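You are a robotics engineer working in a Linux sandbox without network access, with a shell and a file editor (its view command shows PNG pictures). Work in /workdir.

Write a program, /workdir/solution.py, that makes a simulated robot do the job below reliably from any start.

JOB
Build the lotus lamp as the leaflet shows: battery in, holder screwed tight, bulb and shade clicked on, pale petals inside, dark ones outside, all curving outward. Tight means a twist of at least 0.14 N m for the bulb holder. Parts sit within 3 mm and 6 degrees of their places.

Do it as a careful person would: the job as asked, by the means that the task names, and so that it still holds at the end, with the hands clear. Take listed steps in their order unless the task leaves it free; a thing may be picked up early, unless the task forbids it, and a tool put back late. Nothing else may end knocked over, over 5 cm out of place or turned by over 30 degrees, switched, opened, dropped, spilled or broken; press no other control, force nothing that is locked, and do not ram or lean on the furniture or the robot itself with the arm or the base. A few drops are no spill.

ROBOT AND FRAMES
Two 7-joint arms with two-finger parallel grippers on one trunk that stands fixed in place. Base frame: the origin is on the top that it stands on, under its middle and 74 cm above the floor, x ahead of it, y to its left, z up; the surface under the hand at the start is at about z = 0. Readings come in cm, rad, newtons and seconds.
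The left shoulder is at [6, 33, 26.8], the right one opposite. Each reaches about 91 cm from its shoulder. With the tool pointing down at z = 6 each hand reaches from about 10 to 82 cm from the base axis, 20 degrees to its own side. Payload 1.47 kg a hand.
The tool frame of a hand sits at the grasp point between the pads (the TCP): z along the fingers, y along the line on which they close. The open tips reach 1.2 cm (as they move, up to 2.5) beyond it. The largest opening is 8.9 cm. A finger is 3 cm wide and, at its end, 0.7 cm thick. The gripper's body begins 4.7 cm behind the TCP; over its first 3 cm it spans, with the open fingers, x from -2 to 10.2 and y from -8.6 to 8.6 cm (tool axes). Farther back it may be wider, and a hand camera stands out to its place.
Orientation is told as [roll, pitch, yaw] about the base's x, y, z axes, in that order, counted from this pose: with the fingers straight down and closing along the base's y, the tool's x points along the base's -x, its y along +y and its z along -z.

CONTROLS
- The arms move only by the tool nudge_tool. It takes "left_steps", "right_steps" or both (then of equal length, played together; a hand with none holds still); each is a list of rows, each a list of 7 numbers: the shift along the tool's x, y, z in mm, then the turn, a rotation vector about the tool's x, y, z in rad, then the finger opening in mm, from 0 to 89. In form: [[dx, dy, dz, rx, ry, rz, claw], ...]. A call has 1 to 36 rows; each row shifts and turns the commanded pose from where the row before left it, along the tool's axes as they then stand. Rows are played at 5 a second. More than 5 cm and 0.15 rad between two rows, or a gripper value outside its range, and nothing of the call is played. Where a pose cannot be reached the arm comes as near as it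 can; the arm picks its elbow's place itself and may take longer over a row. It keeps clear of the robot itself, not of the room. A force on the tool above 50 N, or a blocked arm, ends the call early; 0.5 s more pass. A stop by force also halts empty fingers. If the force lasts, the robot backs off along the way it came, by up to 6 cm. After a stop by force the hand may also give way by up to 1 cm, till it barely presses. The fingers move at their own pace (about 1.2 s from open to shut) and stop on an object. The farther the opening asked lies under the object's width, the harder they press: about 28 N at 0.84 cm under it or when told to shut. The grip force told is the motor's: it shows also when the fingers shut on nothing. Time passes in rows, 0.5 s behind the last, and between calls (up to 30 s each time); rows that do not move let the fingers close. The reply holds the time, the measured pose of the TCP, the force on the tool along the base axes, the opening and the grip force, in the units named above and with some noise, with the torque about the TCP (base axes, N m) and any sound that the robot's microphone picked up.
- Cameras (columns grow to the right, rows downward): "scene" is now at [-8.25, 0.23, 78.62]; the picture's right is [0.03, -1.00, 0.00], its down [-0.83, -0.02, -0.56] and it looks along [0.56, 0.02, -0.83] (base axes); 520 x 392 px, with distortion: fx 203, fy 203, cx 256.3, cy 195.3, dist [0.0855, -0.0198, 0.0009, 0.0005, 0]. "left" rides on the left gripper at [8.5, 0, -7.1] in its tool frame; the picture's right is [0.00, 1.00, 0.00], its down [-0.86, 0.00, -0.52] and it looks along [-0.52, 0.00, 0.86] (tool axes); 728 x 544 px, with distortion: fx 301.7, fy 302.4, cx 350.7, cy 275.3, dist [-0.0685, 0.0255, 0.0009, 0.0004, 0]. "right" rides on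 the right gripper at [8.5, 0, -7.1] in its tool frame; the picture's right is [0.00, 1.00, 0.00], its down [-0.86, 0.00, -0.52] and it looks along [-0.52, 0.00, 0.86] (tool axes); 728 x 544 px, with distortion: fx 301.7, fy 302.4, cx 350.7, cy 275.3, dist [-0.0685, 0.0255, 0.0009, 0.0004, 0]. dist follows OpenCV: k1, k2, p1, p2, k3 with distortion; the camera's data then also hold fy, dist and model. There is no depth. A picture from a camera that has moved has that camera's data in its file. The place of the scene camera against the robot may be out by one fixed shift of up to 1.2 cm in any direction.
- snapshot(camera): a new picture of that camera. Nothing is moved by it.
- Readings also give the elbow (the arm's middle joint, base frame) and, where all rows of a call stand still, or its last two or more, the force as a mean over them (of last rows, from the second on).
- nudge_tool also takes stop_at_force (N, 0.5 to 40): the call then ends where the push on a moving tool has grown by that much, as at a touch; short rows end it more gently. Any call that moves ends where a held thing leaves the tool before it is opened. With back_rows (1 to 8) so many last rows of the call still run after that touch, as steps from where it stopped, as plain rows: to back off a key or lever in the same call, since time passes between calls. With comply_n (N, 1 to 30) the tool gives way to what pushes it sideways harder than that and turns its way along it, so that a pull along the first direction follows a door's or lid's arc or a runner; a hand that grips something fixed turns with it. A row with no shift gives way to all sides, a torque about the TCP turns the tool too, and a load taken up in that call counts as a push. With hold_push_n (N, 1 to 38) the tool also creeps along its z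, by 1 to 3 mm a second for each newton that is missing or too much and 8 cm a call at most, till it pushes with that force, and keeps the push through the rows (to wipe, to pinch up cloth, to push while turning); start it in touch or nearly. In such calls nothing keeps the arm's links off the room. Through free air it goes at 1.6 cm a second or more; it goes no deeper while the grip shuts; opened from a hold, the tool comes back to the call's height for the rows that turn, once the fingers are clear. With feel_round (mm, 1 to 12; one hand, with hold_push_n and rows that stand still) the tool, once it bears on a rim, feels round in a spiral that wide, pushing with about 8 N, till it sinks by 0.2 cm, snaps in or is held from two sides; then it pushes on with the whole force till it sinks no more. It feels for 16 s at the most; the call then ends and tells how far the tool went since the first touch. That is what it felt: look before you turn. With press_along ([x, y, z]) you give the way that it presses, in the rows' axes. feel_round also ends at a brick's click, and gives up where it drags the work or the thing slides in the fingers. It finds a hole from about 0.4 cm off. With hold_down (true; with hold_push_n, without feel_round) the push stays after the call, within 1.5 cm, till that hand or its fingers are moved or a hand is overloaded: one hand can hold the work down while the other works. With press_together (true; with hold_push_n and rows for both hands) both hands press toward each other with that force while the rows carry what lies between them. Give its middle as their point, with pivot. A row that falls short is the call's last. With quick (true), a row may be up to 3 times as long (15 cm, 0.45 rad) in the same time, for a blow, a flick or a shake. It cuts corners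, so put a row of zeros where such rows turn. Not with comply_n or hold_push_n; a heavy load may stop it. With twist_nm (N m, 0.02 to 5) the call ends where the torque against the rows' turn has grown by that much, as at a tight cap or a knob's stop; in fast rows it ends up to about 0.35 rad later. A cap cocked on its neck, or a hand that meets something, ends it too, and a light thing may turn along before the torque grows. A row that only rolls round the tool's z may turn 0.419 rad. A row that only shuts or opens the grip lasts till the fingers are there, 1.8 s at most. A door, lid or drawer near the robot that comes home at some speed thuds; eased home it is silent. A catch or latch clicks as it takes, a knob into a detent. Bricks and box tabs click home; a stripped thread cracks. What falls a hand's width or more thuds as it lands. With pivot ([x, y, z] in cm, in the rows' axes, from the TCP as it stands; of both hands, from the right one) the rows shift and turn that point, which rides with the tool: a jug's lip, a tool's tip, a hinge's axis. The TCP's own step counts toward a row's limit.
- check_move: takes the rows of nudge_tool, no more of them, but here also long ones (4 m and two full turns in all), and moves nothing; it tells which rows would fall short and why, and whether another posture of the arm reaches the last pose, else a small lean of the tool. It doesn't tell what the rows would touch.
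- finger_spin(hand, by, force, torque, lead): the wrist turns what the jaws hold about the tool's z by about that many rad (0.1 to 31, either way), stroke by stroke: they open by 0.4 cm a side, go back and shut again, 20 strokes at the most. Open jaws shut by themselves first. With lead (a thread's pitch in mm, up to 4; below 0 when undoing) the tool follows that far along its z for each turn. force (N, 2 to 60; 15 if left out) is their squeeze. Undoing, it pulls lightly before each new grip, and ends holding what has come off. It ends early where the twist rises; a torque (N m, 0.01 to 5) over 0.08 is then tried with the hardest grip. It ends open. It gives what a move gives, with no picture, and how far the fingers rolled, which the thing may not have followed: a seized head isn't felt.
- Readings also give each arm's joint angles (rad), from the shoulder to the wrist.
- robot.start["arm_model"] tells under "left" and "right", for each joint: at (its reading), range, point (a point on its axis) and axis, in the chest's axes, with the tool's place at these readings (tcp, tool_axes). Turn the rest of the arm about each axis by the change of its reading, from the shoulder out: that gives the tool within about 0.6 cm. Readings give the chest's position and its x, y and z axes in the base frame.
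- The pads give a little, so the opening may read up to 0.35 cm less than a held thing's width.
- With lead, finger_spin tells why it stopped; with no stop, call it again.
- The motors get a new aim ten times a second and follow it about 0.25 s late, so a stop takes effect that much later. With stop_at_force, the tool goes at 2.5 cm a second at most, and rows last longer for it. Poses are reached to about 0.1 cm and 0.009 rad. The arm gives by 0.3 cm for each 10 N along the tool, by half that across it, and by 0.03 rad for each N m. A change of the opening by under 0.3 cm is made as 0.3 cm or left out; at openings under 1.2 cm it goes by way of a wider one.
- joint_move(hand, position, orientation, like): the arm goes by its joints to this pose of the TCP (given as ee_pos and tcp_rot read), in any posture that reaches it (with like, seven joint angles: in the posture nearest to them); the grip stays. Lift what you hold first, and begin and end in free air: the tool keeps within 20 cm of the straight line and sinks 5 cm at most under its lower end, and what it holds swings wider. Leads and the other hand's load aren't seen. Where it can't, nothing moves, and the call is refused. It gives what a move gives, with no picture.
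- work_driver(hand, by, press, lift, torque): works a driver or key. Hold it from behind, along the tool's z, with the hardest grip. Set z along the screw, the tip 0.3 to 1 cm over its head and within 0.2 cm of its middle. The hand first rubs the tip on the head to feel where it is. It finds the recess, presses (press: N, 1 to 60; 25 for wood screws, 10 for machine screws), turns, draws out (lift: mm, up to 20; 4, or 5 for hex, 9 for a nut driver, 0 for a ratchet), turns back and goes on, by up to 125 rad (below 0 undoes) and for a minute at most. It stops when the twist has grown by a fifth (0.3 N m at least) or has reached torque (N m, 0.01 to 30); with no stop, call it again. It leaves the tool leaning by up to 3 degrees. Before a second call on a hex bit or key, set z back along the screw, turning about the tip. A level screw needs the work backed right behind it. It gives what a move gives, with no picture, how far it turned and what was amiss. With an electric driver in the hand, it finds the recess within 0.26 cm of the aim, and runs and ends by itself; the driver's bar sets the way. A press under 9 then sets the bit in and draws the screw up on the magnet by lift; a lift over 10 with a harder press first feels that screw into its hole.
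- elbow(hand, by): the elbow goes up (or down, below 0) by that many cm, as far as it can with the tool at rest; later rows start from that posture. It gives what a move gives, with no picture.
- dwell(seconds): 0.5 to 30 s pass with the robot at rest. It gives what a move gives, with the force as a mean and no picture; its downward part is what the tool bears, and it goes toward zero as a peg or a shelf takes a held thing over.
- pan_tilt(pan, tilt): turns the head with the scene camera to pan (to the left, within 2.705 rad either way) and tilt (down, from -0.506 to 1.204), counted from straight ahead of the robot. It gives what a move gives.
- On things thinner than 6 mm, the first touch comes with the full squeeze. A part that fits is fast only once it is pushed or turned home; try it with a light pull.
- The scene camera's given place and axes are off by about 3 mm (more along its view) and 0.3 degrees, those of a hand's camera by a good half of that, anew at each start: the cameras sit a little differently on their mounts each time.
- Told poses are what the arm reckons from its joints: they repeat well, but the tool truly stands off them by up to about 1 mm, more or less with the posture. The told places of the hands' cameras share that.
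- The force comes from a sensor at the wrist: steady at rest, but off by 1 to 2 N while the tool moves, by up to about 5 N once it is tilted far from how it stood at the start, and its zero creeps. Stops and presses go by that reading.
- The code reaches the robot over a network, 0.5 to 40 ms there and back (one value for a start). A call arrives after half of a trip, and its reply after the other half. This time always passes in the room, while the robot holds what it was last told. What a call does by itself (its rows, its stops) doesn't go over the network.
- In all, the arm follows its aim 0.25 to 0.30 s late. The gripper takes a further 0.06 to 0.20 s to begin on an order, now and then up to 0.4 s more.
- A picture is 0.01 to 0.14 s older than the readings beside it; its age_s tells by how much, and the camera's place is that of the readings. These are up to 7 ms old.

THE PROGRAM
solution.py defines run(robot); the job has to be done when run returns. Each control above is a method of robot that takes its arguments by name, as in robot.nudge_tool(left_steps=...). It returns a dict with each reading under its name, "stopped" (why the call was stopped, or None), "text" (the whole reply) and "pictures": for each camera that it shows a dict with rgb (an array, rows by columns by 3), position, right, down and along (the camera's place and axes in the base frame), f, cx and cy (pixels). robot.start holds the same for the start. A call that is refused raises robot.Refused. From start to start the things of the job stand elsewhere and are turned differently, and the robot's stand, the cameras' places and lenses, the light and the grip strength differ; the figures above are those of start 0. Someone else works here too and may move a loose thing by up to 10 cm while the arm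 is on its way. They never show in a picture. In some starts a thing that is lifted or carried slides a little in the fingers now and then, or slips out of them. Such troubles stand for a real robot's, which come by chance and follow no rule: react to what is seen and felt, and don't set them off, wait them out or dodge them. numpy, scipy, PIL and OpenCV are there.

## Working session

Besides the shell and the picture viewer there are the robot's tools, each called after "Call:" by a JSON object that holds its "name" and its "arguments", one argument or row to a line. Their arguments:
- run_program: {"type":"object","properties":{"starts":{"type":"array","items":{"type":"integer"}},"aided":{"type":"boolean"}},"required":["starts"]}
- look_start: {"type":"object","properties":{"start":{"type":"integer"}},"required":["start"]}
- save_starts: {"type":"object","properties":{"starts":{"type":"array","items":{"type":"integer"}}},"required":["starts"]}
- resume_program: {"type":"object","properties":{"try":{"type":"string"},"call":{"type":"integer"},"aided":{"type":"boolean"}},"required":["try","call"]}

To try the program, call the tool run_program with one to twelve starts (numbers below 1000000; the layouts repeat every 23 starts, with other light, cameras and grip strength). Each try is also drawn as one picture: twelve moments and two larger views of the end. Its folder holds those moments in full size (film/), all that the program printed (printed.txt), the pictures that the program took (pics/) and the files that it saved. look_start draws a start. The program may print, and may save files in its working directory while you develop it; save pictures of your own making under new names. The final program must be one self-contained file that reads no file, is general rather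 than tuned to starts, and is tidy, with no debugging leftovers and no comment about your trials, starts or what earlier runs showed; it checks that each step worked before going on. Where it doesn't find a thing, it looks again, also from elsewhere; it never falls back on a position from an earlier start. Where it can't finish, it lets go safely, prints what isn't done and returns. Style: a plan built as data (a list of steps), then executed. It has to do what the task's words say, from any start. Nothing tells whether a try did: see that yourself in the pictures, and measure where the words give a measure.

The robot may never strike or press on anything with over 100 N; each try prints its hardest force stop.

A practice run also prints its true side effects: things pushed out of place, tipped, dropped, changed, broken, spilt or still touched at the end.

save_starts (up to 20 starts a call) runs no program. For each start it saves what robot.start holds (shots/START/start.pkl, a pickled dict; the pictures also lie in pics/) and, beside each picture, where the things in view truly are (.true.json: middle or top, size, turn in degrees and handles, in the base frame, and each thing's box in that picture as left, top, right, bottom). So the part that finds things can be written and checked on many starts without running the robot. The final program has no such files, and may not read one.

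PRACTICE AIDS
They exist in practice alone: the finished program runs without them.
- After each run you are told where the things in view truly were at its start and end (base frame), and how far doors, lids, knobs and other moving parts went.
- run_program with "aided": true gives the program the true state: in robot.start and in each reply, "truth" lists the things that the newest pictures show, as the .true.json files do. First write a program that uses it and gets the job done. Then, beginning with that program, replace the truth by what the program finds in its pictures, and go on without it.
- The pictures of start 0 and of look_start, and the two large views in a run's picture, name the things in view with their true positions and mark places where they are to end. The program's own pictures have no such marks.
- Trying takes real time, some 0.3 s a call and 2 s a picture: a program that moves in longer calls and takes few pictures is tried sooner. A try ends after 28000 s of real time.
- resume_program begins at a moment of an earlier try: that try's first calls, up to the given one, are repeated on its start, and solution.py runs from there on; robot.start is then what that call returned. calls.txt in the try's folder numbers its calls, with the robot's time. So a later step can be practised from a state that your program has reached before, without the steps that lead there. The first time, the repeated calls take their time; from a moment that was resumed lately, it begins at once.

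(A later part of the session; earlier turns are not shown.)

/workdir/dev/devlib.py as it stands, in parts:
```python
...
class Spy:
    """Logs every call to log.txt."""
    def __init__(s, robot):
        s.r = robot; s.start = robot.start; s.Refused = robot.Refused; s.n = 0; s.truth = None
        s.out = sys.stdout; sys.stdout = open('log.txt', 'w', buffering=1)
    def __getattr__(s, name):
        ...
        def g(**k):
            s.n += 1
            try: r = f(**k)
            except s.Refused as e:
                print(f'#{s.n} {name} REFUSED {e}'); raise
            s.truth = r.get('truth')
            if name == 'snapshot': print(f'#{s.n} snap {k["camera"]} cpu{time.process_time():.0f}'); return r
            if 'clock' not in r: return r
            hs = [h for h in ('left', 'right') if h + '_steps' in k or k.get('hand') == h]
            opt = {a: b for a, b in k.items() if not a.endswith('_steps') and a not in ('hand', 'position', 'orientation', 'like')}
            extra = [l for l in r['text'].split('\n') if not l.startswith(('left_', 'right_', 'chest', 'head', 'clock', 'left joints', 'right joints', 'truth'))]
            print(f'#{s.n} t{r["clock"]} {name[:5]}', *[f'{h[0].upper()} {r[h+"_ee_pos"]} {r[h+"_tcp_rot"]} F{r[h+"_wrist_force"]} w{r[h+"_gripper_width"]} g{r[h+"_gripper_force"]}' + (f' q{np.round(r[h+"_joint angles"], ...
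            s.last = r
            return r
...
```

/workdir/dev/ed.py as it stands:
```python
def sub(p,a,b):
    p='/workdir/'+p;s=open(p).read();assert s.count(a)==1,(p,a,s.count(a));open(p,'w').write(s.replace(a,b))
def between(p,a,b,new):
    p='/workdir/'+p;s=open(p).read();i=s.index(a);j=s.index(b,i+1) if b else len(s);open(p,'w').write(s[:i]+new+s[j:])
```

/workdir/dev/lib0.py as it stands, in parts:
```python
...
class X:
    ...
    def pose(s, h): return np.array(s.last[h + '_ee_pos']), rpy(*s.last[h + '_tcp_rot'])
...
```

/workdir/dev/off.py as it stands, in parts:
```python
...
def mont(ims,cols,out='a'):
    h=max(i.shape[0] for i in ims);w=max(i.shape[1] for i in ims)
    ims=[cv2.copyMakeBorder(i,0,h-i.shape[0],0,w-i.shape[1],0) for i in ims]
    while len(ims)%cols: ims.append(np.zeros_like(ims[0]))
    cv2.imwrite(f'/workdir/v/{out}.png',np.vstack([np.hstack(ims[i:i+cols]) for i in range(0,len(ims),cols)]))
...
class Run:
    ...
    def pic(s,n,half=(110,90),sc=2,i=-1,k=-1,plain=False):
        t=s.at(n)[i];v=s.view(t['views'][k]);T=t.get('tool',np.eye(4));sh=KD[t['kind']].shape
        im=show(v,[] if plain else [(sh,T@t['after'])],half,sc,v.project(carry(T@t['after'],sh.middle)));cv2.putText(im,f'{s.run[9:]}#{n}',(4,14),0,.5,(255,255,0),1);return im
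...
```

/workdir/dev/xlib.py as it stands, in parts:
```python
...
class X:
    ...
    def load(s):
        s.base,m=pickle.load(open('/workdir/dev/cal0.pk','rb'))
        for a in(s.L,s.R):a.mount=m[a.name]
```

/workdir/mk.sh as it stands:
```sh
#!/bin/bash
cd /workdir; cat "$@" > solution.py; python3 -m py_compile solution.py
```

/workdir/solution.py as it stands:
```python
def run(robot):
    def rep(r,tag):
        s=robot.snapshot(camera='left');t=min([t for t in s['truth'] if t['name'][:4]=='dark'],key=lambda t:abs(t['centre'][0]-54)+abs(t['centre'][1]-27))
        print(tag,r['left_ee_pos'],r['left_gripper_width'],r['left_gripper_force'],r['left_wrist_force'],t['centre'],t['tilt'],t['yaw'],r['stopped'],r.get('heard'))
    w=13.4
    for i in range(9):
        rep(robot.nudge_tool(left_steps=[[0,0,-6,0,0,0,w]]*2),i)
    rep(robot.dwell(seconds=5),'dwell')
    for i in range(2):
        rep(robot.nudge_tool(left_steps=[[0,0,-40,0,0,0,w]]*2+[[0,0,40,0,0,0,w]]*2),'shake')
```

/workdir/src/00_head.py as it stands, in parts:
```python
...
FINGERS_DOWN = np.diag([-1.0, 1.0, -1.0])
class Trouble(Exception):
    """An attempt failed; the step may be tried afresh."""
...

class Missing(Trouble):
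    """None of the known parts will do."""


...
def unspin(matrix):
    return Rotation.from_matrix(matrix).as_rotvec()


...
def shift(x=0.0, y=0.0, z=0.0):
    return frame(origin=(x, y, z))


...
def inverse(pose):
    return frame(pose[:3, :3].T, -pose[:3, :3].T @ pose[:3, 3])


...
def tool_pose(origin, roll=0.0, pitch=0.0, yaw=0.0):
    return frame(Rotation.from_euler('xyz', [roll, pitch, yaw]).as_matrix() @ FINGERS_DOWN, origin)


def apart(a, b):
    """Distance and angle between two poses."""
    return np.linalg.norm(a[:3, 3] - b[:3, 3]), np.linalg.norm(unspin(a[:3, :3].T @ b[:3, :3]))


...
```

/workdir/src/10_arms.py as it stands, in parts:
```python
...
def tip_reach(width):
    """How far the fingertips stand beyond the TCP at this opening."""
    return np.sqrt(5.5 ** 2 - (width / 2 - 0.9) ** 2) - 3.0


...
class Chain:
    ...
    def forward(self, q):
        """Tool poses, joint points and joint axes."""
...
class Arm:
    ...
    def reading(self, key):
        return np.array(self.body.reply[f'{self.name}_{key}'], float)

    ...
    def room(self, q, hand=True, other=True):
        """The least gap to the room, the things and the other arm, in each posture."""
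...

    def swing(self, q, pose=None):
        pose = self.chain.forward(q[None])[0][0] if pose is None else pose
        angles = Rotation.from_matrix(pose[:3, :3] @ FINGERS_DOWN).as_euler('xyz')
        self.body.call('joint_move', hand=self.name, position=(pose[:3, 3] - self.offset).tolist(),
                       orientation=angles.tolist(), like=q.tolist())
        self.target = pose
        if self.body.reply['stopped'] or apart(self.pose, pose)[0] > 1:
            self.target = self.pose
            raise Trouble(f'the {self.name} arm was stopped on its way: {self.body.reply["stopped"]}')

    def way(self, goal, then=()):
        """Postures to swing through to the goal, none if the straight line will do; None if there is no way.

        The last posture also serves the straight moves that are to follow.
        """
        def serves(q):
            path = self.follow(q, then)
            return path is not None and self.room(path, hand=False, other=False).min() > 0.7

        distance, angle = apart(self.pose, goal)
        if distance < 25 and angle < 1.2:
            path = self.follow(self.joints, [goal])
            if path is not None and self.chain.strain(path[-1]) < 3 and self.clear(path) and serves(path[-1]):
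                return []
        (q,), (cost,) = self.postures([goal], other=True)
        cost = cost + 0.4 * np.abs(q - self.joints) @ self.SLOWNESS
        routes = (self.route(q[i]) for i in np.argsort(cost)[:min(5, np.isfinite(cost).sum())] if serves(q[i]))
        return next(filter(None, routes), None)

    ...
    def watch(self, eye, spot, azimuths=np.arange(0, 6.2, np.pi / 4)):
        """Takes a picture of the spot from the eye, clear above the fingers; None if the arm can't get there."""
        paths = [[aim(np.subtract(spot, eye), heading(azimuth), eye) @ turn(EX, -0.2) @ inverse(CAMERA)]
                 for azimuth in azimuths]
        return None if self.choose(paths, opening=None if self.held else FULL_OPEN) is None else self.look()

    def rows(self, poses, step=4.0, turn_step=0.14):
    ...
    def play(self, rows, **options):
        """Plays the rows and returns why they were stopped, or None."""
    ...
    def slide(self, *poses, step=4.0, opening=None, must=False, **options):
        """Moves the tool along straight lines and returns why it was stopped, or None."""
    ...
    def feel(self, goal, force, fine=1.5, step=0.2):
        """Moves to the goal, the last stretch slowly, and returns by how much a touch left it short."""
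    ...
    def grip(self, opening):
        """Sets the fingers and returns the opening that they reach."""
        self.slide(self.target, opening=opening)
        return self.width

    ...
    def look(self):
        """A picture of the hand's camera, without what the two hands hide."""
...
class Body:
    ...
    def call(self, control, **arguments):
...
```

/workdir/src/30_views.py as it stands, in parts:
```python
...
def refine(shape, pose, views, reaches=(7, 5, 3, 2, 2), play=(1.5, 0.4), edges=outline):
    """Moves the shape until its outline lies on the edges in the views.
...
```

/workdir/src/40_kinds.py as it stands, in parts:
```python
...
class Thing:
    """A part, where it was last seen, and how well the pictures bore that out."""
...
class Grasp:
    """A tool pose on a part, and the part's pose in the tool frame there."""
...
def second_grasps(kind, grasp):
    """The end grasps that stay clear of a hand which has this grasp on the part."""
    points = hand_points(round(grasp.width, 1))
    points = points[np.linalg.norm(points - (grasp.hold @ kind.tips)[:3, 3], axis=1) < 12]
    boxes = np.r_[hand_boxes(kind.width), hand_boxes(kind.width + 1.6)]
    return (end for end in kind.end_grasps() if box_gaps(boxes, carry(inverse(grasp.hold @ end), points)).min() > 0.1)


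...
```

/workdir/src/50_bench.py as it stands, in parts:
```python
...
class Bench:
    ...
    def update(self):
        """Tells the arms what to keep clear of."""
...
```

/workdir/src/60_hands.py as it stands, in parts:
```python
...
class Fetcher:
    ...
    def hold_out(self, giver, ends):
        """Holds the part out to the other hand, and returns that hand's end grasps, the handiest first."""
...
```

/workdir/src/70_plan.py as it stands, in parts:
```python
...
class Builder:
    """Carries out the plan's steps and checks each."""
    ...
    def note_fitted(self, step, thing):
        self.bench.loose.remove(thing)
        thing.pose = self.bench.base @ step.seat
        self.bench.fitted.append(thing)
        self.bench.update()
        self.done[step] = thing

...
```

```bash
cd /workdir && cat > dev/res.py <<'E'

# ---- resuming helpers (development only)
def resumed(robot, run, stock=0, fitted=()):
    global SPY
    SPY = robot = Spy(robot)
    b = Builder(robot); bench = b.bench
    bench.base, cal = pickle.load(open(f'/workdir/runs/{run}/cal.pk', 'rb'))
    for a in bench.arms:
        a.mount, a.offset = cal[a.name]; a.target = a.pose
    KD = {k.name: k for k in KINDS}
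    base, loose = pickle.load(open(f'/workdir/runs/{run}/found.pk', 'rb'))
    bench.loose = [Thing(KD[n], p, s) for n, p, s in loose]
    for i in fitted:
        st = PLAN[i]; th = min((t for t in bench.loose if t.kind is st.kind), key=lambda t: t.middle[0]); b.note_fitted(st, th)
    bench.surveyed = True; bench.update()
    return b
def run(robot):
    out = sys.stdout
    try: experiment(robot)
    except Exception: print('RES EXC', traceback.format_exc())
    sys.stdout = out
    print(''.join(l[:200] + '\n' * (len(l) > 200) for l in open('log.txt') if l.startswith('RES X') or 'EXC' in l or 'heard' in l))
E
cat > dev/x13.py <<'E'
def experiment(robot):
    b = resumed(robot, '022_start4', fitted=(0, 1)); bench = b.bench; L, R = bench.arms
    L.opening = 0
    home = Thing(BULB_KIND, bench.base @ PLAN[2].seat)
    def see(tag):
        v = R.look(); pose, s = refine(BULB, home.pose, [v], (10, 6, 4, 2, 2), (0.3, 0.2))
        print('RES X', tag, 'n', v.n, 'tool', L.pose[:3, 3], L.force, 'foot', (pose - home.pose)[:3, 3], 'z', pose[:3, 2], round(s, 2))
    spot = home.middle
    print(R.watch(spot + (-7, -10, 5), spot, (-np.pi/2, -0.9, -2.2, 0, np.pi)))
    see('before')
    on_top = aim(-EZ, L.pose[:3, 0], home.pose[:3, 3] + 4.57 * EZ) @ shift(z=-tip_reach(0))
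    L.slide(shift(z=1) @ on_top)
    L.feel(shift(z=-0.6) @ on_top, 3, 1.6)
    see('touch')
    start = L.pose
    for k in range(9):
        err = (start - L.pose)[:3, 3] * (1, 1, 0)
        L.target, goal = L.target, shift(*(err + (0, 0, -0.15))) @ L.target
        L.play(L.rows([goal]) + [[0] * 7] * 2); L.target = goal
        see(f'k{k}')
        if b.body.snaps: break
    L.play(L.rows([shift(z=3) @ start], 0.4)); L.target = shift(z=3) @ start
    see('up')
E
./mk.sh src/*.py dev/devlib.py dev/log.py dev/res.py dev/x13.py
```

```text
(no output)
```

Call:
{"name": "resume_program", "arguments": {
  "try": "runs/022_start4",
  "call": 142,
  "aided": true
}}

```text
start 4: the program ran to its end; ended at 298 s after 2 calls; force stops 0; side effects: none; picture: runs/024_start4/film.png
truly, at the start (base frame, cm): battery pack middle [37.4, -34.1, 2.6], turned -101.0 degrees; pale lamp petal middle [54.6, -15.4, 1.9], turned -119.0 degrees; pale lamp petal middle [48.4, -12.5, 1.5], turned 179.0 degrees; pale lamp petal middle [30.8, -32.5, 1.4], turned 177.0 degrees; pale lamp petal middle [59.7, 12.3, 1.4], turned 59.0 degrees; pale lamp petal middle [46.7, -38.4, 1.0], turned 173.0 degrees; pale lamp petal middle [34.7, -11.3, 1.4], turned 161.0 degrees; pale lamp petal middle [60.5, -14.7, 1.4], turned -157.0 degrees; pale lamp petal middle [42.5, -15.2, 2.3], turned 60.0 degrees; dark lamp petal middle [55.5, 21.8, 3.0], turned 102.0 degrees; dark lamp petal middle [51.4, 26.7, 3.5], turned -158.0 degrees; dark lamp petal middle [32.4, 44.5, 1.1], turned -75.0 degrees; dark lamp petal middle [37.8, 14.7, 1.6], turned 141.0 degrees; dark lamp petal middle [62.7, 44.4, 1.1], turned -12.0 degrees; dark lamp petal middle [41.8, 38.0, 7.1],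 turned 90.0 degrees; dark lamp petal middle [46.4, 42.4, 1.6], turned 84.0 degrees
truly, at the end (base frame, cm): battery pack middle [44.0, 2.1, 4.6], turned -16.0 degrees; pale lamp petal middle [54.6, -15.3, 2.0], turned -119.0 degrees; pale lamp petal middle [48.4, -12.5, 1.4], turned 179.0 degrees; pale lamp petal middle [30.8, -32.5, 1.4], turned 177.0 degrees; pale lamp petal middle [59.7, 12.3, 1.4], turned 59.0 degrees; pale lamp petal middle [46.7, -38.4, 1.0], turned 173.0 degrees; pale lamp petal middle [34.7, -11.3, 1.4], turned 161.0 degrees; pale lamp petal middle [60.5, -14.7, 1.4], turned -157.0 degrees; pale lamp petal middle [42.5, -15.2, 2.2], turned 65.0 degrees; dark lamp petal middle [55.6, 21.8, 2.9], turned 103.0 degrees; dark lamp petal middle [51.5, 26.7, 3.5], turned -157.0 degrees; dark lamp petal middle [32.4, 44.5, 1.1], turned -75.0 degrees; dark lamp petal middle [37.8, 14.7, 1.6], turned 141.0 degrees; dark lamp petal middle [62.7, 44.4, 1.1], turned -12.0 degrees; dark lamp petal middle [41.8, 38.0, 7.1], turned 90.0 degrees; dark lamp petal middle [46.4, 42.4, 1.6], turned 84.0 degrees
RES EXC Traceback (most recent call last):
```

```bash
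cd /workdir && cat runs/024_start4/log.txt | cut -c1-250
```

```text
#1 t298.1 joint R [43.64, -15.29, 25.06] [-0.449, -0.544, 1.321] F[0.1, -0.2, -0.3] w8.88 g0.1 q[ 0.7 -0.6 -0.3  2.8 -0.2  0.2  2.5]  
#2 joint_move REFUSED it found no way there; nothing moved
RES EXC Traceback (most recent call last):
  File "solution.py", line 474, in call
    self.reply = getattr(self.robot, control)(**arguments)
                 ~~~~~~~~~~~~~~~~~~~~~~~~~~~~^^^^^^^^^^^^^
  File "solution.py", line 1956, in g
    try: r = f(**k)
             ~^^^^^
           ~~~~~~~~~~~~^^
Refused: it found no way there; nothing moved

The above exception was the direct cause of the following exception:

Traceback (most recent call last):
  File "solution.py", line 2070, in run
    try: experiment(robot)
         ~~~~~~~~~~^^^^^^^
  File "solution.py", line 2082, in experiment
    print(R.watch(spot + (-7, -10, 5), spot, (-np.pi/2, -0.9, -2.2, 0, np.pi)))
          ~~~~~~~^^^^^^^^^^^^^^^^^^^^^^^^^^^^^^^^^^^^^^^^^^^^^^^^^^^^^^^^^^^^^
  File "solution.py", line 375, in watch
    return None if self.choose(paths, opening=None if self.held else FULL_OPEN) is None else self.look()
                   ~~~~~~~~~~~^^^^^^^^^^^^^^^^^^^^^^^^^^^^^^^^^^^^^^^^^^^^^^^^^
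  File "solution.py", line 364, in choose
    return next((i for i in order if self.travel(paths[i], opening)), None)
  File "solution.py", line 364, in <genexpr>
    return next((i for i in order if self.travel(paths[i], opening)), None)
                                     ~~~~~~~~~~~^^^^^^^^^^^^^^^^^^^
  File "solution.py", line 354, in travel
    self.swing(q, path[0] if q is route[-1] else None)
    ~~~~~~~~~~^^^^^^^^^^^^^^^^^^^^^^^^^^^^^^^^^^^^^^^^
  File "solution.py", line 322, in swing
    self.body.call('joint_move', hand=self.name, position=(pose[:3, 3] - self.offset).tolist(),
    ~~~~~~~~~~~~~~^^^^^^^^^^^^^^^^^^^^^^^^^^^^^^^^^^^^^^^^^^^^^^^^^^^^^^^^^^^^^^^^^^^^^^^^^^^^^
  File "solution.py", line 476, in call
    raise Trouble(f'{control} was refused: {refusal}') from refusal
<run_path>.Trouble: joint_move was refused: it found no way there; nothing moved
```

```bash
cd /workdir && for s in 7 13; do grep -B9 -A4 -m1 REFUSED runs/022_start$s/log.txt | cut -c1-200; echo; done; grep -c REFUSED runs/02*/log.txt; grep -c joint runs/02*/log.txt
```

```text
RES   pick s0.91 fill0.93 d[-0.06  0.01 -0.02] r[1. 0. 1.] err[ 0.04  0.07 -0.05] dtilt1 dyaw1
#95 t133.0 nudge R [59.97, -0.56, 7.16] [0.017, -0.016, 1.949] F[0.1, -0.1, 0.0] w2.99 g0.1  
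#96 t136.1 nudge R [59.93, -0.5, 3.56] [0.017, -0.016, 1.949] F[-0.1, 0.0, 0.3] w2.99 g0.0 {'stop_at_force': 4} 
RES   feel short0.00 F[-0.1  0.   0.3]
#97 t137.8 nudge R [59.93, -0.51, 3.55] [0.017, -0.016, 1.949] F[0.0, -0.2, 0.2] w1.56 g13.0  
RES   squeeze True w1.56/1.60 g13.0
#98 t139.0 nudge R [59.84, -0.54, 5.58] [0.017, -0.016, 1.949] F[-0.2, 0.0, 0.1] w1.56 g13.2  
#99 t140.3 nudge R [60.48, -0.31, 15.62] [0.039, 0.0, 1.948] F[-0.1, -0.5, 0.4] w1.56 g12.7  
RES hand_over
#100 joint_move REFUSED it found no way there; nothing moved
pale petal in socket 3: joint_move was refused: it found no way there; nothing moved
RES !!!! Trouble joint_move was refused: it found no way there; nothing moved
RES hand_over
#101 joint_move REFUSED it found no way there; nothing moved

RES   pick s0.92 fill0.93 d[ 0.01  0.03 -0.02] r[0. 0. 1.] err[-0.01  0.07  0.13] dtilt-0 dyaw0
#96 t132.8 nudge R [63.76, -5.93, 7.01] [0.012, 0.024, 0.808] F[0.0, -0.7, -0.5] w3.01 g0.1  
#97 t135.9 nudge R [63.71, -5.89, 3.43] [0.012, 0.024, 0.808] F[0.4, -0.4, -0.2] w3.01 g0.0 {'stop_at_force': 4} 
RES   feel short0.00 F[ 0.4 -0.4 -0.2]
#98 t137.1 nudge R [63.7, -5.87, 3.46] [0.016, 0.023, 0.808] F[-0.1, 1.0, 1.8] w1.57 g13.0  
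RES   squeeze True w1.57/1.60 g13.0
#99 t138.2 nudge R [63.63, -5.96, 5.46] [0.012, 0.023, 0.808] F[0.2, -0.3, -0.8] w1.57 g13.1  
#100 t139.5 nudge R [64.05, -6.41, 15.55] [0.051, 0.0, 0.808] F[-0.1, -0.7, -0.4] w1.57 g13.0  
RES hand_over
#101 joint_move REFUSED it found no way there; nothing moved
pale petal in socket 3: joint_move was refused: it found no way there; nothing moved
RES !!!! Trouble joint_move was refused: it found no way there; nothing moved
RES hand_over
#102 joint_move REFUSED it found no way there; nothing moved

runs/020_start1/log.txt:0
runs/021_start1/log.txt:0
runs/021_start12/log.txt:0
runs/021_start13/log.txt:0
runs/021_start19/log.txt:0
runs/021_start4/log.txt:0
runs/021_start7/log.txt:0
runs/022_start1/log.txt:0
runs/022_start12/log.txt:0
runs/022_start13/log.txt:3
runs/022_start19/log.txt:0
runs/022_start4/log.txt:0
runs/022_start7/log.txt:3
runs/024_start4/log.txt:1
runs/020_start1/log.txt:0
runs/021_start1/log.txt:15
runs/021_start12/log.txt:16
runs/021_start13/log.txt:16
runs/021_start19/log.txt:13
runs/021_start4/log.txt:16
runs/021_start7/log.txt:11
runs/022_start1/log.txt:33
runs/022_start12/log.txt:42
runs/022_start13/log.txt:31
runs/022_start19/log.txt:28
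runs/022_start4/log.txt:32
runs/022_start7/log.txt:28
runs/024_start4/log.txt:4
```

```bash
cd /workdir && python3 - <<'E'
import sys; sys.path.insert(0,'dev')
from ed import *
sub('dev/devlib.py',"print(f'#{s.n} {name} REFUSED {e}'); raise","print(f'#{s.n} {name} REFUSED {e}', {a: np.round(b, 3).tolist() if isinstance(b, list) else b for a, b in k.items()} if name == 'joint_move' else '', s.last[k['hand'] + '_joint angles'] if 'hand' in k else ''); s.n -= 1; raise")
sub('dev/devlib.py',"s.n = 0; s.truth = None","s.n = 0; s.truth = None; s.last = robot.start")
E
sed -n '98,104p' runs/022_start7/calls.txt
cat > dev/x14.py <<'E'
def experiment(robot):
    b = resumed(robot, '022_start7'); bench = b.bench; L, R = bench.arms
    R.opening = 1.18
    th = [t for t in (lambda f: [pickle.load(f) for _ in range(int(os.environ.get('N', 0)))])(None)]
    f = open('/workdir/runs/022_start7/things.pk', 'rb'); last = None
    while True:
        try: t = pickle.load(f)
        except Exception: break
        if t['tag'] == 'pick' and t['n'] < 99: last = t
    hold = inverse(tool_pose(np.array([59.93, -0.51, 3.55]) + R.offset, 0.017, -0.016, 1.949)) @ last['after']
    bench.loose = [t for t in bench.loose if np.linalg.norm(t.pose[:3, 3] - last['after'][:3, 3]) > 1]; bench.update()
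    R.held = Thing(PALE_KIND, hold); R.grasp = Grasp(R.pose, hold, 1.6, False)
    def swing(q, pose=None):
        a = R.joints; path = np.linspace(a, q, 30); tools = R.chain.forward(path)[0][:, :3, 3]
        print('RES X from', a, 'to', q, 'stray', np.linalg.norm(tools - np.linspace(tools[0], tools[-1], len(tools)), axis=1).max(), 'sink', tools[[0, -1], 2].min() - tools[:, 2].min(), 'room', R.room(path).min())
        print('RES X', tools[::4].round(0).tolist())
        try: Arm.swing(R, q, pose); return
        except Trouble as t: print('RES X', t)
        for s in (0.25, 0.5, 0.75, 1):
            try: Arm.swing(R, a + s * (q - a)); print('RES X', s, 'ok', R.joints, R.pose[:3, 3])
            except Trouble as t: print('RES X', s, t)
    R.swing = swing
    b.fetcher.hold_out(R, list(second_grasps(PALE_KIND, R.grasp)))
E
./mk.sh src/*.py dev/devlib.py dev/log.py dev/res.py dev/x14.py
```

```text
98 139.0 s nudge_tool
99 140.3 s nudge_tool
100 142.9 s nudge_tool
101 144.0 s nudge_tool
102 147.5 s nudge_tool
103 148.4 s nudge_tool
104 149.8 s nudge_tool
```

Call:
{"name": "resume_program", "arguments": {
  "try": "runs/022_start7",
  "call": 99
}}

```text
start 7: the program ran to its end; ended at 148 s after 5 calls; force stops 0; side effects: lotus inner0 is still touched; picture: runs/025_start7/film.png
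truly, at the start (base frame, cm): battery pack middle [57.1, -27.5, 2.6], turned -154.0 degrees; pale lamp petal middle [61.9, -5.6, 1.4], turned 21.0 degrees; pale lamp petal middle [42.4, -35.9, 1.9], turned -52.0 degrees; pale lamp petal middle [62.8, -33.7, 1.4], turned -5.0 degrees; pale lamp petal middle [48.7, -24.9, 2.1], turned 30.0 degrees; pale lamp petal middle [35.9, -43.8, 1.3], turned 69.0 degrees; pale lamp petal middle [27.4, -33.5, 1.0], turned -168.0 degrees; pale lamp petal middle [38.0, -29.2, 2.2], turned -23.0 degrees; pale lamp petal middle [49.7, -16.0, 1.4], turned 86.0 degrees; dark lamp petal middle [48.3, 16.6, 3.3], turned 40.0 degrees; dark lamp petal middle [50.1, 25.0, 7.1], turned 90.0 degrees; dark lamp petal middle [60.3, 39.5, 1.2], turned -53.0 degrees; dark lamp petal middle [41.9, 17.0, 7.1], turned 90.0 degrees; dark lamp petal middle [44.6, 26.0, 3.4], turned -128.0 degrees; dark lamp petal middle [40.7, 32.8, 2.5], turned 166.0 degrees; dark lamp petal middle [33.7, 17.0, 7.1], turned 90.0 degrees
truly, at the end (base frame, cm): battery pack middle [57.1, -27.5, 2.6], turned -154.0 degrees; pale lamp petal middle [44.0, -21.5, 19.6], turned -179.0 degrees; pale lamp petal middle [42.4, -35.9, 1.9], turned -52.0 degrees; pale lamp petal middle [62.8, -33.7, 1.4], turned -5.0 degrees; pale lamp petal middle [48.7, -24.9, 2.1], turned 30.0 degrees; pale lamp petal middle [35.9, -43.8, 1.3], turned 69.0 degrees; pale lamp petal middle [27.4, -33.5, 1.0], turned -168.0 degrees; pale lamp petal middle [38.0, -29.2, 2.2], turned -23.0 degrees; pale lamp petal middle [49.9, -3.0, 8.6], turned -90.0 degrees; dark lamp petal middle [48.3, 16.6, 3.3], turned 40.0 degrees; dark lamp petal middle [50.1, 25.0, 7.1], turned 90.0 degrees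; dark lamp petal middle [60.3, 39.5, 1.2], turned -53.0 degrees; dark lamp petal middle [41.9, 17.0, 7.1], turned 90.0 degrees; dark lamp petal middle [44.6, 26.0, 3.3], turned -128.0 degrees; dark lamp petal middle [40.7, 32.8, 2.5], turned 166.0 degrees; dark lamp petal middle [33.7, 17.0, 7.1], turned 90.0 degrees
RES X from [ 0.68  0.68 -0.21  1.29  0.14  1.22  1.66] to [ 0.5   0.06 -0.81  2.38  0.98  1.33 -2.46] stray 5.097586790319797 sink 0.506237016316625 room 3.0361793508871937
RES X [[61.0, -0.0, 16.0], [59.0, -6.0, 15.0], [57.0, -11.0, 15.0], [55.0, -16.0, 15.0], [53.0, -19.0, 15.0], [50.0, -22.0, 15.0], [47.0, -25.0, 16.0], [45.0, -26.0, 16.0]]
RES X joint_move was refused: it found no way there; nothing moved
RES X 0.25 ok [ 0.61  0.52 -0.33  1.57  0.34  1.24  0.64] [ 57.77 -10.16  15.23]
RES X 0.5 ok [ 0.6   0.37 -0.52  1.83  0.56  1.28 -0.4 ] [ 53.59 -18.14  15.28]
RES X 0.75 ok [ 0.46  0.2  -0.57  2.12  0.76  1.29 -1.41] [ 48.63 -23.41  15.62]
RES X 1 ok [ 0.32  0.05 -0.63  2.39  0.98  1.33 -2.45] [ 44.06 -26.18  16.32]
```

```bash
cd /workdir && python3 - <<'E'
import sys; sys.path.insert(0,'dev')
from ed import *
sub('src/00_head.py','''class Missing(Trouble):''','''class Refusal(Trouble):
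    """The robot has refused a call."""


class Missing(Trouble):''')
sub('src/10_arms.py',"raise Trouble(f'{control} was refused","raise Refusal(f'{control} was refused")
between('src/10_arms.py','    def swing(self, q, pose=None):','    def way(','''    def swing(self, q, pose=None):
        """Goes by the joints to this posture; where the robot finds no way, in shorter legs, the shortest of them straight."""
        pose = self.chain.forward(q[None])[0][0] if pose is None else pose
        angles = Rotation.from_matrix(pose[:3, :3] @ FINGERS_DOWN).as_euler('xyz')
        try:
            stopped = self.body.call('joint_move', hand=self.name, position=(pose[:3, 3] - self.offset).tolist(),
                                     orientation=angles.tolist(), like=q.tolist())['stopped']
        except Refusal:
            distance, angle = apart(self.pose, pose)
            if distance < 6 and angle < 0.5:
                self.slide(pose, must=True)
            else:
                self.swing((self.joints + q) / 2)
                self.swing(q, pose)
            return
        self.target = pose
        if stopped or apart(self.pose, pose)[0] > 1:
            self.target = self.pose
            raise Trouble(f'the {self.name} arm was stopped on its way: {stopped}')

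''')
E
./mk.sh src/*.py dev/devlib.py dev/log.py dev/res.py dev/x13.py
```

```text
(no output)
```

Call:
{"name": "resume_program", "arguments": {
  "try": "runs/022_start4",
  "call": 142
}}

```text
start 4: the program ran to its end; ended at 318 s after 33 calls; force stops 0; side effects: none; picture: runs/026_start4/film.png
truly, at the start (base frame, cm): battery pack middle [37.4, -34.1, 2.6], turned -101.0 degrees; pale lamp petal middle [54.6, -15.4, 1.9], turned -119.0 degrees; pale lamp petal middle [48.4, -12.5, 1.5], turned 179.0 degrees; pale lamp petal middle [30.8, -32.5, 1.4], turned 177.0 degrees; pale lamp petal middle [59.7, 12.3, 1.4], turned 59.0 degrees; pale lamp petal middle [46.7, -38.4, 1.0], turned 173.0 degrees; pale lamp petal middle [34.7, -11.3, 1.4], turned 161.0 degrees; pale lamp petal middle [60.5, -14.7, 1.4], turned -157.0 degrees; pale lamp petal middle [42.5, -15.2, 2.3], turned 60.0 degrees; dark lamp petal middle [55.5, 21.8, 3.0], turned 102.0 degrees; dark lamp petal middle [51.4, 26.7, 3.5], turned -158.0 degrees; dark lamp petal middle [32.4, 44.5, 1.1], turned -75.0 degrees; dark lamp petal middle [37.8, 14.7, 1.6], turned 141.0 degrees; dark lamp petal middle [62.7, 44.4, 1.1], turned -12.0 degrees; dark lamp petal middle [41.8, 38.0, 7.1], turned 90.0 degrees; dark lamp petal middle [46.4, 42.4, 1.6], turned 84.0 degrees
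truly, at the end (base frame, cm): pale lamp petal middle [54.6, -15.3, 2.0], turned -119.0 degrees; pale lamp petal middle [48.4, -12.5, 1.4], turned 179.0 degrees; pale lamp petal middle [30.8, -32.5, 1.4], turned 177.0 degrees; pale lamp petal middle [59.7, 12.3, 1.4], turned 59.0 degrees; pale lamp petal middle [46.7, -38.4, 1.0], turned 173.0 degrees; pale lamp petal middle [34.7, -11.3, 1.4], turned 161.0 degrees; pale lamp petal middle [42.5, -15.2, 2.2], turned 65.0 degrees; dark lamp petal middle [55.6, 21.8, 2.9], turned 103.0 degrees; dark lamp petal middle [51.5, 26.7, 3.5], turned -157.0 degrees; dark lamp petal middle [32.4, 44.5, 1.1], turned -75.0 degrees; dark lamp petal middle [37.8, 14.7, 1.6], turned 141.0 degrees; dark lamp petal middle [62.7, 44.4, 1.1], turned -12.0 degrees; dark lamp petal middle [41.8, 38.0, 7.1], turned 90.0 degrees; dark lamp petal middle [46.4, 42.4, 1.6], turned 84.0 degrees; dark lamp petal middle [26.5, 35.1, 1.2], turned 12.0 degrees; bulb holder middle [44.0, 2.0, 6.0], turned -128.0 degrees
RES X before n 7 tool [43.87  3.36 14.78] [ -4.1  20.5 -10.6] foot [-0.    0.    0.12] z [0.01 0.   1.  ] 0.55
RES X touch n 10 tool [43.92  2.96 14.19] [ 0.2  0.7 -0.1] foot [0.04 0.03 0.11] z [ 0.01 -0.01  1.  ] 0.47
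RES X k0 n 12 tool [43.9   2.96 14.12] [0.1 0.4 0.2] foot [0.04 0.04 0.1 ] z [ 0.01 -0.    1.  ] 0.49
RES X k1 n 14 tool [43.94  2.94 13.97] [-0.3  0.7  1.5] foot [0.03 0.02 0.1 ] z [ 0.01 -0.    1.  ] 0.49
RES X k2 n 16 tool [43.99  2.91 13.88] [-0.8  1.6  3.4] foot [0.03 0.05 0.13] z [ 0.02 -0.03  1.  ] 0.51
RES X k3 n 18 tool [43.94  3.01 13.79] [0.2 0.9 3.9] foot [0.02 0.05 0.13] z [ 0.02 -0.02  1.  ] 0.5
RES X k4 n 20 tool [43.96  2.96 13.73] [0.1 2.2 5.5] foot [0.03 0.07 0.14] z [ 0.03 -0.05  1.  ] 0.52
RES X k5 n 22 tool [43.95  2.93 13.62] [0.2 2.4 6.4] foot [0.01 0.09 0.12] z [ 0.05 -0.08  1.  ] 0.52
RES X k6 n 24 tool [43.95  2.95 13.58] [0.4 2.3 7.6] foot [0.02 0.09 0.12] z [ 0.06 -0.08  1.  ] 0.48
RES X k7 n 26 tool [43.97  2.94 13.49] [0.3 2.8 8.5] foot [-0.02  0.13  0.13] z [ 0.06 -0.09  0.99] 0.46
RES X k8 n 28 tool [43.98  2.89 13.46] [ 0.5  3.8 12. ] foot [0.   0.12 0.11] z [ 0.07 -0.1   0.99] 0.45
RES X up n 30 tool [43.92  2.95 17.34] [0.2 0.1 0.2] foot [-0.01  0.04  0.13] z [-0.   -0.01  1.  ] 0.55
```

```bash
cd /workdir && python3 - <<'E'
import sys; sys.path.insert(0,'dev')
from ed import *
sub('src/10_arms.py',"                self.slide(pose, must=True)\n            else:","                self.slide(pose, must=True, stop_at_force=8)\n            else:")
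sub('dev/x13.py',"spot + (-7, -10, 5)","spot + (-6, -20, 7)")
E
./mk.sh src/*.py dev/devlib.py dev/log.py dev/res.py dev/x13.py
```

```text
(no output)
```

Call:
{"name": "resume_program", "arguments": {
  "try": "runs/022_start4",
  "call": 142
}}

```text
start 4: the program ran to its end; ended at 312 s after 21 calls; force stops 0; side effects: none; picture: runs/027_start4/film.png
truly, at the start (base frame, cm): battery pack middle [37.4, -34.1, 2.6], turned -101.0 degrees; pale lamp petal middle [54.6, -15.4, 1.9], turned -119.0 degrees; pale lamp petal middle [48.4, -12.5, 1.5], turned 179.0 degrees; pale lamp petal middle [30.8, -32.5, 1.4], turned 177.0 degrees; pale lamp petal middle [59.7, 12.3, 1.4], turned 59.0 degrees; pale lamp petal middle [46.7, -38.4, 1.0], turned 173.0 degrees; pale lamp petal middle [34.7, -11.3, 1.4], turned 161.0 degrees; pale lamp petal middle [60.5, -14.7, 1.4], turned -157.0 degrees; pale lamp petal middle [42.5, -15.2, 2.3], turned 60.0 degrees; dark lamp petal middle [55.5, 21.8, 3.0], turned 102.0 degrees; dark lamp petal middle [51.4, 26.7, 3.5], turned -158.0 degrees; dark lamp petal middle [32.4, 44.5, 1.1], turned -75.0 degrees; dark lamp petal middle [37.8, 14.7, 1.6], turned 141.0 degrees; dark lamp petal middle [62.7, 44.4, 1.1], turned -12.0 degrees; dark lamp petal middle [41.8, 38.0, 7.1], turned 90.0 degrees; dark lamp petal middle [46.4, 42.4, 1.6], turned 84.0 degrees
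truly, at the end (base frame, cm): pale lamp petal middle [54.6, -15.3, 2.0], turned -119.0 degrees; pale lamp petal middle [48.4, -12.5, 1.4], turned 179.0 degrees; pale lamp petal middle [30.8, -32.5, 1.4], turned 177.0 degrees; pale lamp petal middle [59.7, 12.3, 1.4], turned 59.0 degrees; pale lamp petal middle [34.7, -11.3, 1.4], turned 161.0 degrees; pale lamp petal middle [60.5, -14.7, 1.4], turned -157.0 degrees; pale lamp petal middle [42.5, -15.2, 2.2], turned 65.0 degrees; dark lamp petal middle [55.6, 21.8, 2.9], turned 103.0 degrees; dark lamp petal middle [51.5, 26.7, 3.5], turned -157.0 degrees; dark lamp petal middle [32.4, 44.5, 1.1], turned -75.0 degrees; dark lamp petal middle [37.8, 14.7, 1.6], turned 141.0 degrees; dark lamp petal middle [62.7, 44.4, 1.1], turned -12.0 degrees; dark lamp petal middle [41.8, 38.0, 7.1], turned 90.0 degrees; dark lamp petal middle [46.4, 42.4, 1.6], turned 84.0 degrees; dark lamp petal middle [26.5, 35.1, 1.2], turned 12.0 degrees; bulb holder middle [44.0, 2.0, 6.0], turned -127.0 degrees
RES X before n 4 tool [43.99  2.23 15.76] [-0.2  0.   0.2] foot [0.02 0.22 0.08] z [ 0.   -0.06  1.  ] 0.61
RES X touch n 7 tool [43.97  2.08 14.28] [-0.3  0.1  0.9] foot [-0.02  0.05  0.1 ] z [0.02 0.   1.  ] 0.61
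RES X k0 n 9 tool [43.96  2.09 14.26] [-0.3  0.2  2.8] foot [-0.03  0.04  0.1 ] z [0.02 0.01 1.  ] 0.59
RES X k1 n 11 tool [44.04  2.   14.22] [-0.2  0.7  6.6] foot [-0.01  0.07  0.08] z [ 0.04 -0.01  1.  ] 0.6
RES X k2 n 13 tool [43.99  2.05 14.21] [-0.5  0.3  8.5] foot [-0.    0.07  0.09] z [ 0.02 -0.01  1.  ] 0.59
RES X k3 n 15 tool [44.03  2.02 14.19] [-0.5  0.2 11.7] foot [-0.01  0.09  0.06] z [ 0.03 -0.02  1.  ] 0.59
RES X k4 n 17 tool [43.93  1.98 14.17] [-0.1 -0.3 13.6] foot [0.   0.1  0.06] z [ 0.01 -0.02  1.  ] 0.58
#18 t309.5 nudge L [44.02, 2.02, 14.08] [0.002, 0.0, 2.998] F[-1.0, 0.8, 14.6] w0.0 g21.3  heard: snap
RES X k5 n 19 tool [43.98  2.05 14.08] [-1.   0.8 14.6] foot [0.02 0.12 0.  ] z [ 0.01 -0.03  1.  ] 0.57
RES X up n 21 tool [43.92  2.13 17.25] [0.  0.1 0.3] foot [ 0.04  0.22 -0.01] z [-0.01 -0.07  1.  ] 0.64
```

```bash
cd /workdir && grep -E "RES" runs/022_start1/log.txt | cut -c1-170 | head -90; sed -n '/#150 /,/#158 /p' runs/022_start1/log.txt | grep '^#' | cut -c1-150
```

```text
RES base [44.07  2.01 -0.  ] [-0. -0. -0.] [array([0.1 , 0.05, 0.  ]), array([-0.1 , -0.05, -0.  ])]
RES stock [43.07  2.01] [1, 1, 1, 1, 8, 8] cpu19 mem285
RES ==== battery in t58.4 cpu19
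RES pick right battery [ 48.29 -42.44   1.3 ] w3.0/4.4 at[-1.48 -0.06 -0.53] tilt0.30 m1.72 endFalse
RES   pick s0.58 fill0.94 d[ 0.03  0.01 -0.13] r[ 0. -1. -0.] err[ 0.12 -0.03 -0.33] dtilt1
RES   pick s0.56 fill0.91 d[-0.01 -0.01  0.13] r[-0. -1. -0.] err[ 0.1  -0.05 -0.2 ] dtilt-0
RES   feel short0.00 F[-0.2 -0.2  1.3]
RES   squeeze True w2.96/3.04 g17.4
RES hand_over
RES   hand_over.measure 1v s0.39 foot[-0.22 -0.   -0.17] r[-162.   -0.  -72.] err[-0.01 -0.18 -0.29] dtilt8
RES   hand_over.measure 2v s0.42 foot[0.21 0.01 0.11] r[-0.  8.  0.] err[-0.01 -0.06  0.1 ] dtilt0
RES   feel short0.00 F[0.1 0.1 0.3]
RES   squeeze True w2.96/3.00 g17.5
RES   hand_over.measure 2v s0.58 foot[-0.15  0.06 -0.05] r[  0.  -0. -90.] err[0.13 0.   0.09] dtilt0
RES   bring.slipped 1v s0.62 foot[-0.06  0.   -0.03] r[0. 1. 0.] err[ 0.11 -0.02  0.01] dtilt1
RES   slipped.measure 1v s0.60 foot[-0.05  0.01 -0.04] r[0. 1. 0.] err[ 0.1  -0.    0.03] dtilt1
RES   bring.slipped 1v s0.63 foot[-0.   -0.    0.01] r[-0.  1. -0.] err[0.09 0.01 0.03] dtilt1
RES   slipped.measure 1v s0.63 foot[-0. -0.  0.] r[ 0.  0. -0.] err[0.09 0.02 0.04] dtilt0
RES base moved [ 0.   -0.01  0.  ] [ 0. -0. -0.] 
RES   feel short0.24 F[0.1 0.1 1. ]
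RES   lowered [0.05 0.03 0.58] F[0.1 0.1 1. ] w2.96
RES   feel short0.61 F[ 0.1 -0.2  0.9]
RES   touch height0.01 snaps0
RES ==== holder screwed tight t132.7 cpu21
RES pick right holder [ 30.29 -35.55   2.84] w4.8/6.2 at[-0.    0.    3.89] tilt0.00 m2.12 endTrue
RES   pick s0.59 fill0.87 d[-0.   -0.04  0.  ] r[ 0.  0. -0.] 
RES   pick s0.57 fill0.89 d[0.05 0.05 0.14] r[-0. -0.  0.] 
RES   feel short0.00 F[0.2 0.  0.3]
RES   squeeze True w4.81/4.80 g25.9
RES   bring.slipped 1v s0.60 foot[-0.01 -0.   -0.02] r[-0. -0. 60.] 
RES   slipped.measure 1v s0.60 foot[-0.   -0.   -0.01] r[-0. -0. 60.] 
RES   bring.slipped 1v s0.54 foot[-0.01 -0.01  0.02] r[-0. -1. -0.] 
RES   slipped.measure 1v s0.53 foot[ 0.01 -0.01  0.01] r[-0. -1. -0.] 
RES base moved [-0.01 -0.03  0.  ] [ 0. -0.  0.] 
RES   feel short0.58 F[0.1 0.4 0.7]
RES   lowered [-0.04  0.01  0.96] F[0.1 0.4 0.7] w4.81
RES   feel short0.81 F[ 0.  -0.5  1.1]
RES   touch height0.21 snaps0
RES ==== bulb clicked on t240.9 cpu22
RES pick left bulb [57.01  6.26  1.78] w1.6/2.4 at[-1.9  -0.02  0.23] tilt0.00 m1.42 endFalse
RES   pick s0.77 fill0.87 d[-0.08 -0.11 -0.13] r[-0. -1.  0.] 
RES   pick s0.75 fill0.87 d[ 0.   -0.04 -0.03] r[-0.  1.  0.] 
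RES   feel short0.00 F[-0.5  0.3  1.2]
RES   squeeze True w1.55/1.58 g17.2
RES hand_over
RES   hand_over.measure 1v s0.53 foot[ 0.03  0.   -0.09] r[-179.   -0.    8.] 
RES   hand_over.measure 2v s0.62 foot[ 0.09 -0.   -0.09] r[-0.  1. -0.] 
RES   feel short0.00 F[ 0.6 -0.1  0.6]
RES   squeeze True w1.92/2.00 g17.4
RES   hand_over.measure 2v s0.24 foot[-0.    0.03 -0.06] r[-1. -1. 60.] 
RES !!!! Trouble the bulb in the right hand is not to be made out
RES show
RES   show.measure 2v s0.26 foot[-0.19  0.03  0.48] r[ 1.  2. 60.] 
RES   bring.slipped 1v s0.22 foot[-0.09  0.   -0.05] r[ 0. -0. -0.] 
RES show
RES   show.measure 2v s0.27 foot[ 0.35  0.   -0.56] r[-0. -3.  0.] 
RES   bring.slipped 1v s0.30 foot[-0.   -0.    0.01] r[ 0. -0. -0.] 
RES   slipped.measure 1v s0.29 foot[ 0.01 -0.    0.  ] r[ 0.  0. -0.] 
RES   bring.slipped 1v s0.30 foot[-0.02 -0.    0.04] r[ 0. -1. -0.] 
RES   slipped.measure 1v s0.28 foot[ 0.01 -0.    0.01] r[ 0.  0. -0.] 
RES base moved [ 0.   -0.05  0.  ] [ 0.  0. -1.] 
RES   feel short0.84 F[ 0.5 -0.1  0.1]
RES   lowered [-0.56  0.54 -0.1 ] F[-0.5  7.8  5.3] w1.92
RES   feel short1.02 F[0.5 0.3 0.7]
RES   touch height0.26 snaps0
RES !!!! Changed the bulb does not click
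RES stock [44.52  1.28] [0, 0, 0, 1, 8, 8] cpu29 mem285
RES end cpu29 mem285
#150 snap right cpu25
#151 t292.5 joint L [43.89, 2.58, 22.12] [0.005, 1.47, 1.574] F[-0.5, -0.2, 0.4] w8.88 g0.0 q[ 0.5  0.1 -0.3  2.4  1.7  1.4 -2.6]  
#152 snap left cpu25
#153 t295.9 joint L [39.91, 37.96, 27.99] [-0.004, 0.0, 0.404] F[-0.3, -0.2, 0.1] w8.88 g0.0 q[ 0.6 -0.6 -0.6  2.3 -0.3  1.3 -2.6]  
#154 t298.3 nudge R [43.93, 1.97, 14.26] [-0.002, 0.012, 2.999] F[0.5, 0.1, 0.0] w1.92 g17.8  
#155 snap right cpu25
#156 t299.4 nudge R [43.97, 2.0, 13.52] [-0.002, 0.012, 2.999] F[0.6, 0.0, 0.2] w1.92 g18.1  
#157 snap right cpu25
#158 t301.2 nudge R [43.91, 2.05, 12.86] [-0.002, 0.012, 2.99] F[0.4, 0.1, 0.1] w1.92 g17.4  
```

```bash
cd /workdir && grep -E "joint R" runs/022_start1/log.txt | tail -3 | cut -c1-170; cat > dev/x15.py <<'E'
def experiment(robot):
    b = resumed(robot, '022_start1', fitted=(0, 1)); bench = b.bench; L, R = bench.arms
    print('RES X', robot.start['text'][:1500].replace('\n', ' | ')[:190]); print('RES X', R.joints, R.pose[:3, 3] - R.offset, R.force)
    R.opening = 1.42
    for k in range(2):
        R.grip(3.15); print('RES X', R.joints, R.pose[:3, 3] - R.offset, R.force, unspin(R.pose[:3,:3] @ FINGERS_DOWN))
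    for d in ((0,0,2),(0,0,2),(0,0.5,0),(0,0.5,0),(0,-1,0)):
        R.slide(shift(*d) @ R.target); print('RES X', d, R.joints, R.pose[:3, 3] - R.offset, R.target[:3, 3] - R.offset, R.force, R.reading('tcp_rot'))
E
./mk.sh src/*.py dev/devlib.py dev/log.py dev/res.py dev/x15.py
```

```text
#130 t264.7 joint R [44.17, 10.42, 26.14] [1.063, -0.465, 0.25] F[0.5, -0.1, 0.2] w8.88 g0.1 q[ 0.7  0.1 -0.1  2.2  1.6  0.8  2.1]  
#142 t279.4 joint R [44.09, -10.01, 24.41] [0.002, 0.007, 1.553] F[0.5, -0.1, 0.1] w1.92 g17.4 q[ 0.6 -0.1 -0.1  2.1 -0.   1.1  2.1]  
#173 t343.6 joint R [40.05, -38.06, 27.94] [-0.004, -0.007, 1.995] F[0.6, 0.0, 0.0] w8.84 g0.1 q[ 0.4 -0.5 -0.5  2.3 -0.2  1.3  1.2]  
```

Call:
{"name": "resume_program", "arguments": {
  "try": "runs/022_start1",
  "call": 160
}}

```text
start 1: the program ran to its end; ended at 327 s after 7 calls; force stops 0; side effects: none; picture: runs/028_start1/film.png
truly, at the start (base frame, cm): battery pack middle [48.2, -42.4, 1.5], turned -3.0 degrees; pale lamp petal middle [52.4, -10.4, 1.4], turned -139.0 degrees; pale lamp petal middle [38.4, -10.8, 1.4], turned -141.0 degrees; pale lamp petal middle [47.5, -22.2, 1.4], turned -10.0 degrees; pale lamp petal middle [61.9, -5.7, 1.4], turned -151.0 degrees; pale lamp petal middle [27.1, -25.3, 1.0], turned -14.0 degrees; pale lamp petal middle [58.5, -31.7, 1.4], turned -117.0 degrees; pale lamp petal middle [47.5, -30.4, 1.4], turned 87.0 degrees; pale lamp petal middle [62.8, -20.0, 1.4], turned 166.0 degrees; dark lamp petal middle [42.2, 45.5, 1.0], turned -27.0 degrees; dark lamp petal middle [50.1, 30.0, 7.1], turned 90.0 degrees; dark lamp petal middle [32.0, 44.6, 1.1], turned -19.0 degrees; dark lamp petal middle [48.7, 41.7, 1.7], turned 87.0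 degrees; dark lamp petal middle [31.0, 32.5, 1.6], turned -23.0 degrees; dark lamp petal middle [39.7, 26.1, 2.3], turned 164.0 degrees; dark lamp petal middle [31.4, 20.1, 3.4], turned 60.0 degrees
truly, at the end (base frame, cm): battery pack middle [44.1, 1.5, 4.6], turned 114.0 degrees; pale lamp petal middle [52.6, -10.8, 1.4], turned -137.0 degrees; pale lamp petal middle [38.4, -10.8, 1.4], turned -141.0 degrees; pale lamp petal middle [47.5, -22.2, 1.4], turned -10.0 degrees; pale lamp petal middle [61.9, -5.7, 1.4], turned -151.0 degrees; pale lamp petal middle [27.0, -25.3, 0.9], turned -13.0 degrees; pale lamp petal middle [58.5, -31.7, 1.4], turned -117.0 degrees; pale lamp petal middle [47.5, -30.5, 1.4], turned 87.0 degrees; pale lamp petal middle [62.8, -20.0, 1.4], turned 166.0 degrees; dark lamp petal middle [42.2, 45.5, 1.0], turned -27.0 degrees; dark lamp petal middle [50.1, 30.0, 7.1], turned 90.0 degrees; dark lamp petal middle [32.0, 44.7, 1.0], turned -18.0 degrees; dark lamp petal middle [48.8, 41.7, 1.7], turned 87.0 degrees; dark lamp petal middle [31.0, 32.5, 1.6], turned -23.0 degrees; dark lamp petal middle [39.7, 26.1, 2.3], turned 165.0 degrees; dark lamp petal middle [31.5, 20.1, 3.4], turned 60.0 degrees
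RES X clock: 320.2 | left_ee_pos: [39.91, 37.94, 28.01] | left_tcp_rot: [-0.003, 0.0, 0.403] | left_wrist_force: [-0.1, -0.5, 0.3] | left_mean force: [-0.26, -0.19, 0.23] | left_wrist_torque: [0.0
RES X [ 0.64  0.28  0.09  2.05 -0.04  0.8   0.9 ] [44.37  1.32 11.38] [-0.5  7.8  5.3]
RES X [ 0.65  0.28  0.09  2.05 -0.04  0.8   0.9 ] [44.36  1.32 11.37] [0.4 0.1 0. ] [-0.03 -0.02  3.  ]
RES X [ 0.65  0.28  0.09  2.05 -0.04  0.8   0.9 ] [44.37  1.33 11.38] [0.3 0.2 0.1] [-0.03 -0.02  3.  ]
RES X (0, 0, 2) [ 0.64  0.25  0.09  2.04 -0.04  0.85  0.9 ] [44.4   0.7  12.85] [44.37  1.32 13.38] [0.5 0.1 0.4] [-0.    0.01  2.99]
RES X (0, 0, 2) [ 0.64  0.22  0.09  2.01 -0.03  0.9   0.9 ] [44.39  0.74 14.87] [44.37  1.32 15.38] [0.5 0.2 0.1] [-0.01  0.01  2.99]
RES X (0, 0.5, 0) [ 0.64  0.23  0.09  2.   -0.03  0.91  0.91] [44.44  1.2  14.9 ] [44.37  1.82 15.38] [0.6 0.1 0. ] [-0.    0.01  2.99]
RES X (0, 0.5, 0) [ 0.65  0.24  0.09  1.98 -0.04  0.91  0.92] [44.44  1.76 14.83] [44.37  2.32 15.38] [0.7 0.1 0.1] [-0.    0.01  2.99]
RES X (0, -1, 0) [ 0.64  0.22  0.09  2.01 -0.03  0.9   0.9 ] [44.42  0.76 14.9 ] [44.37  1.32 15.38] [0.6 0.  0. ] [-0.01  0.01  2.99]
```

```bash
cd /workdir/dev && cat > t_b.py <<'E'
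from off import *
ims=[]
for run in ('022_start1','022_start4'):
    R=Run(run)
    for t in R.things:
        if t['tag']=='hand' and t['kind']=='bulb' and len(t['views'])==2:
            for k in (0,1): ims.append(R.pic(t['n'],(55,50),3,k=k))
print(len(ims));mont(ims[:16],4)
E
python3 t_b.py
```

```text
14
```

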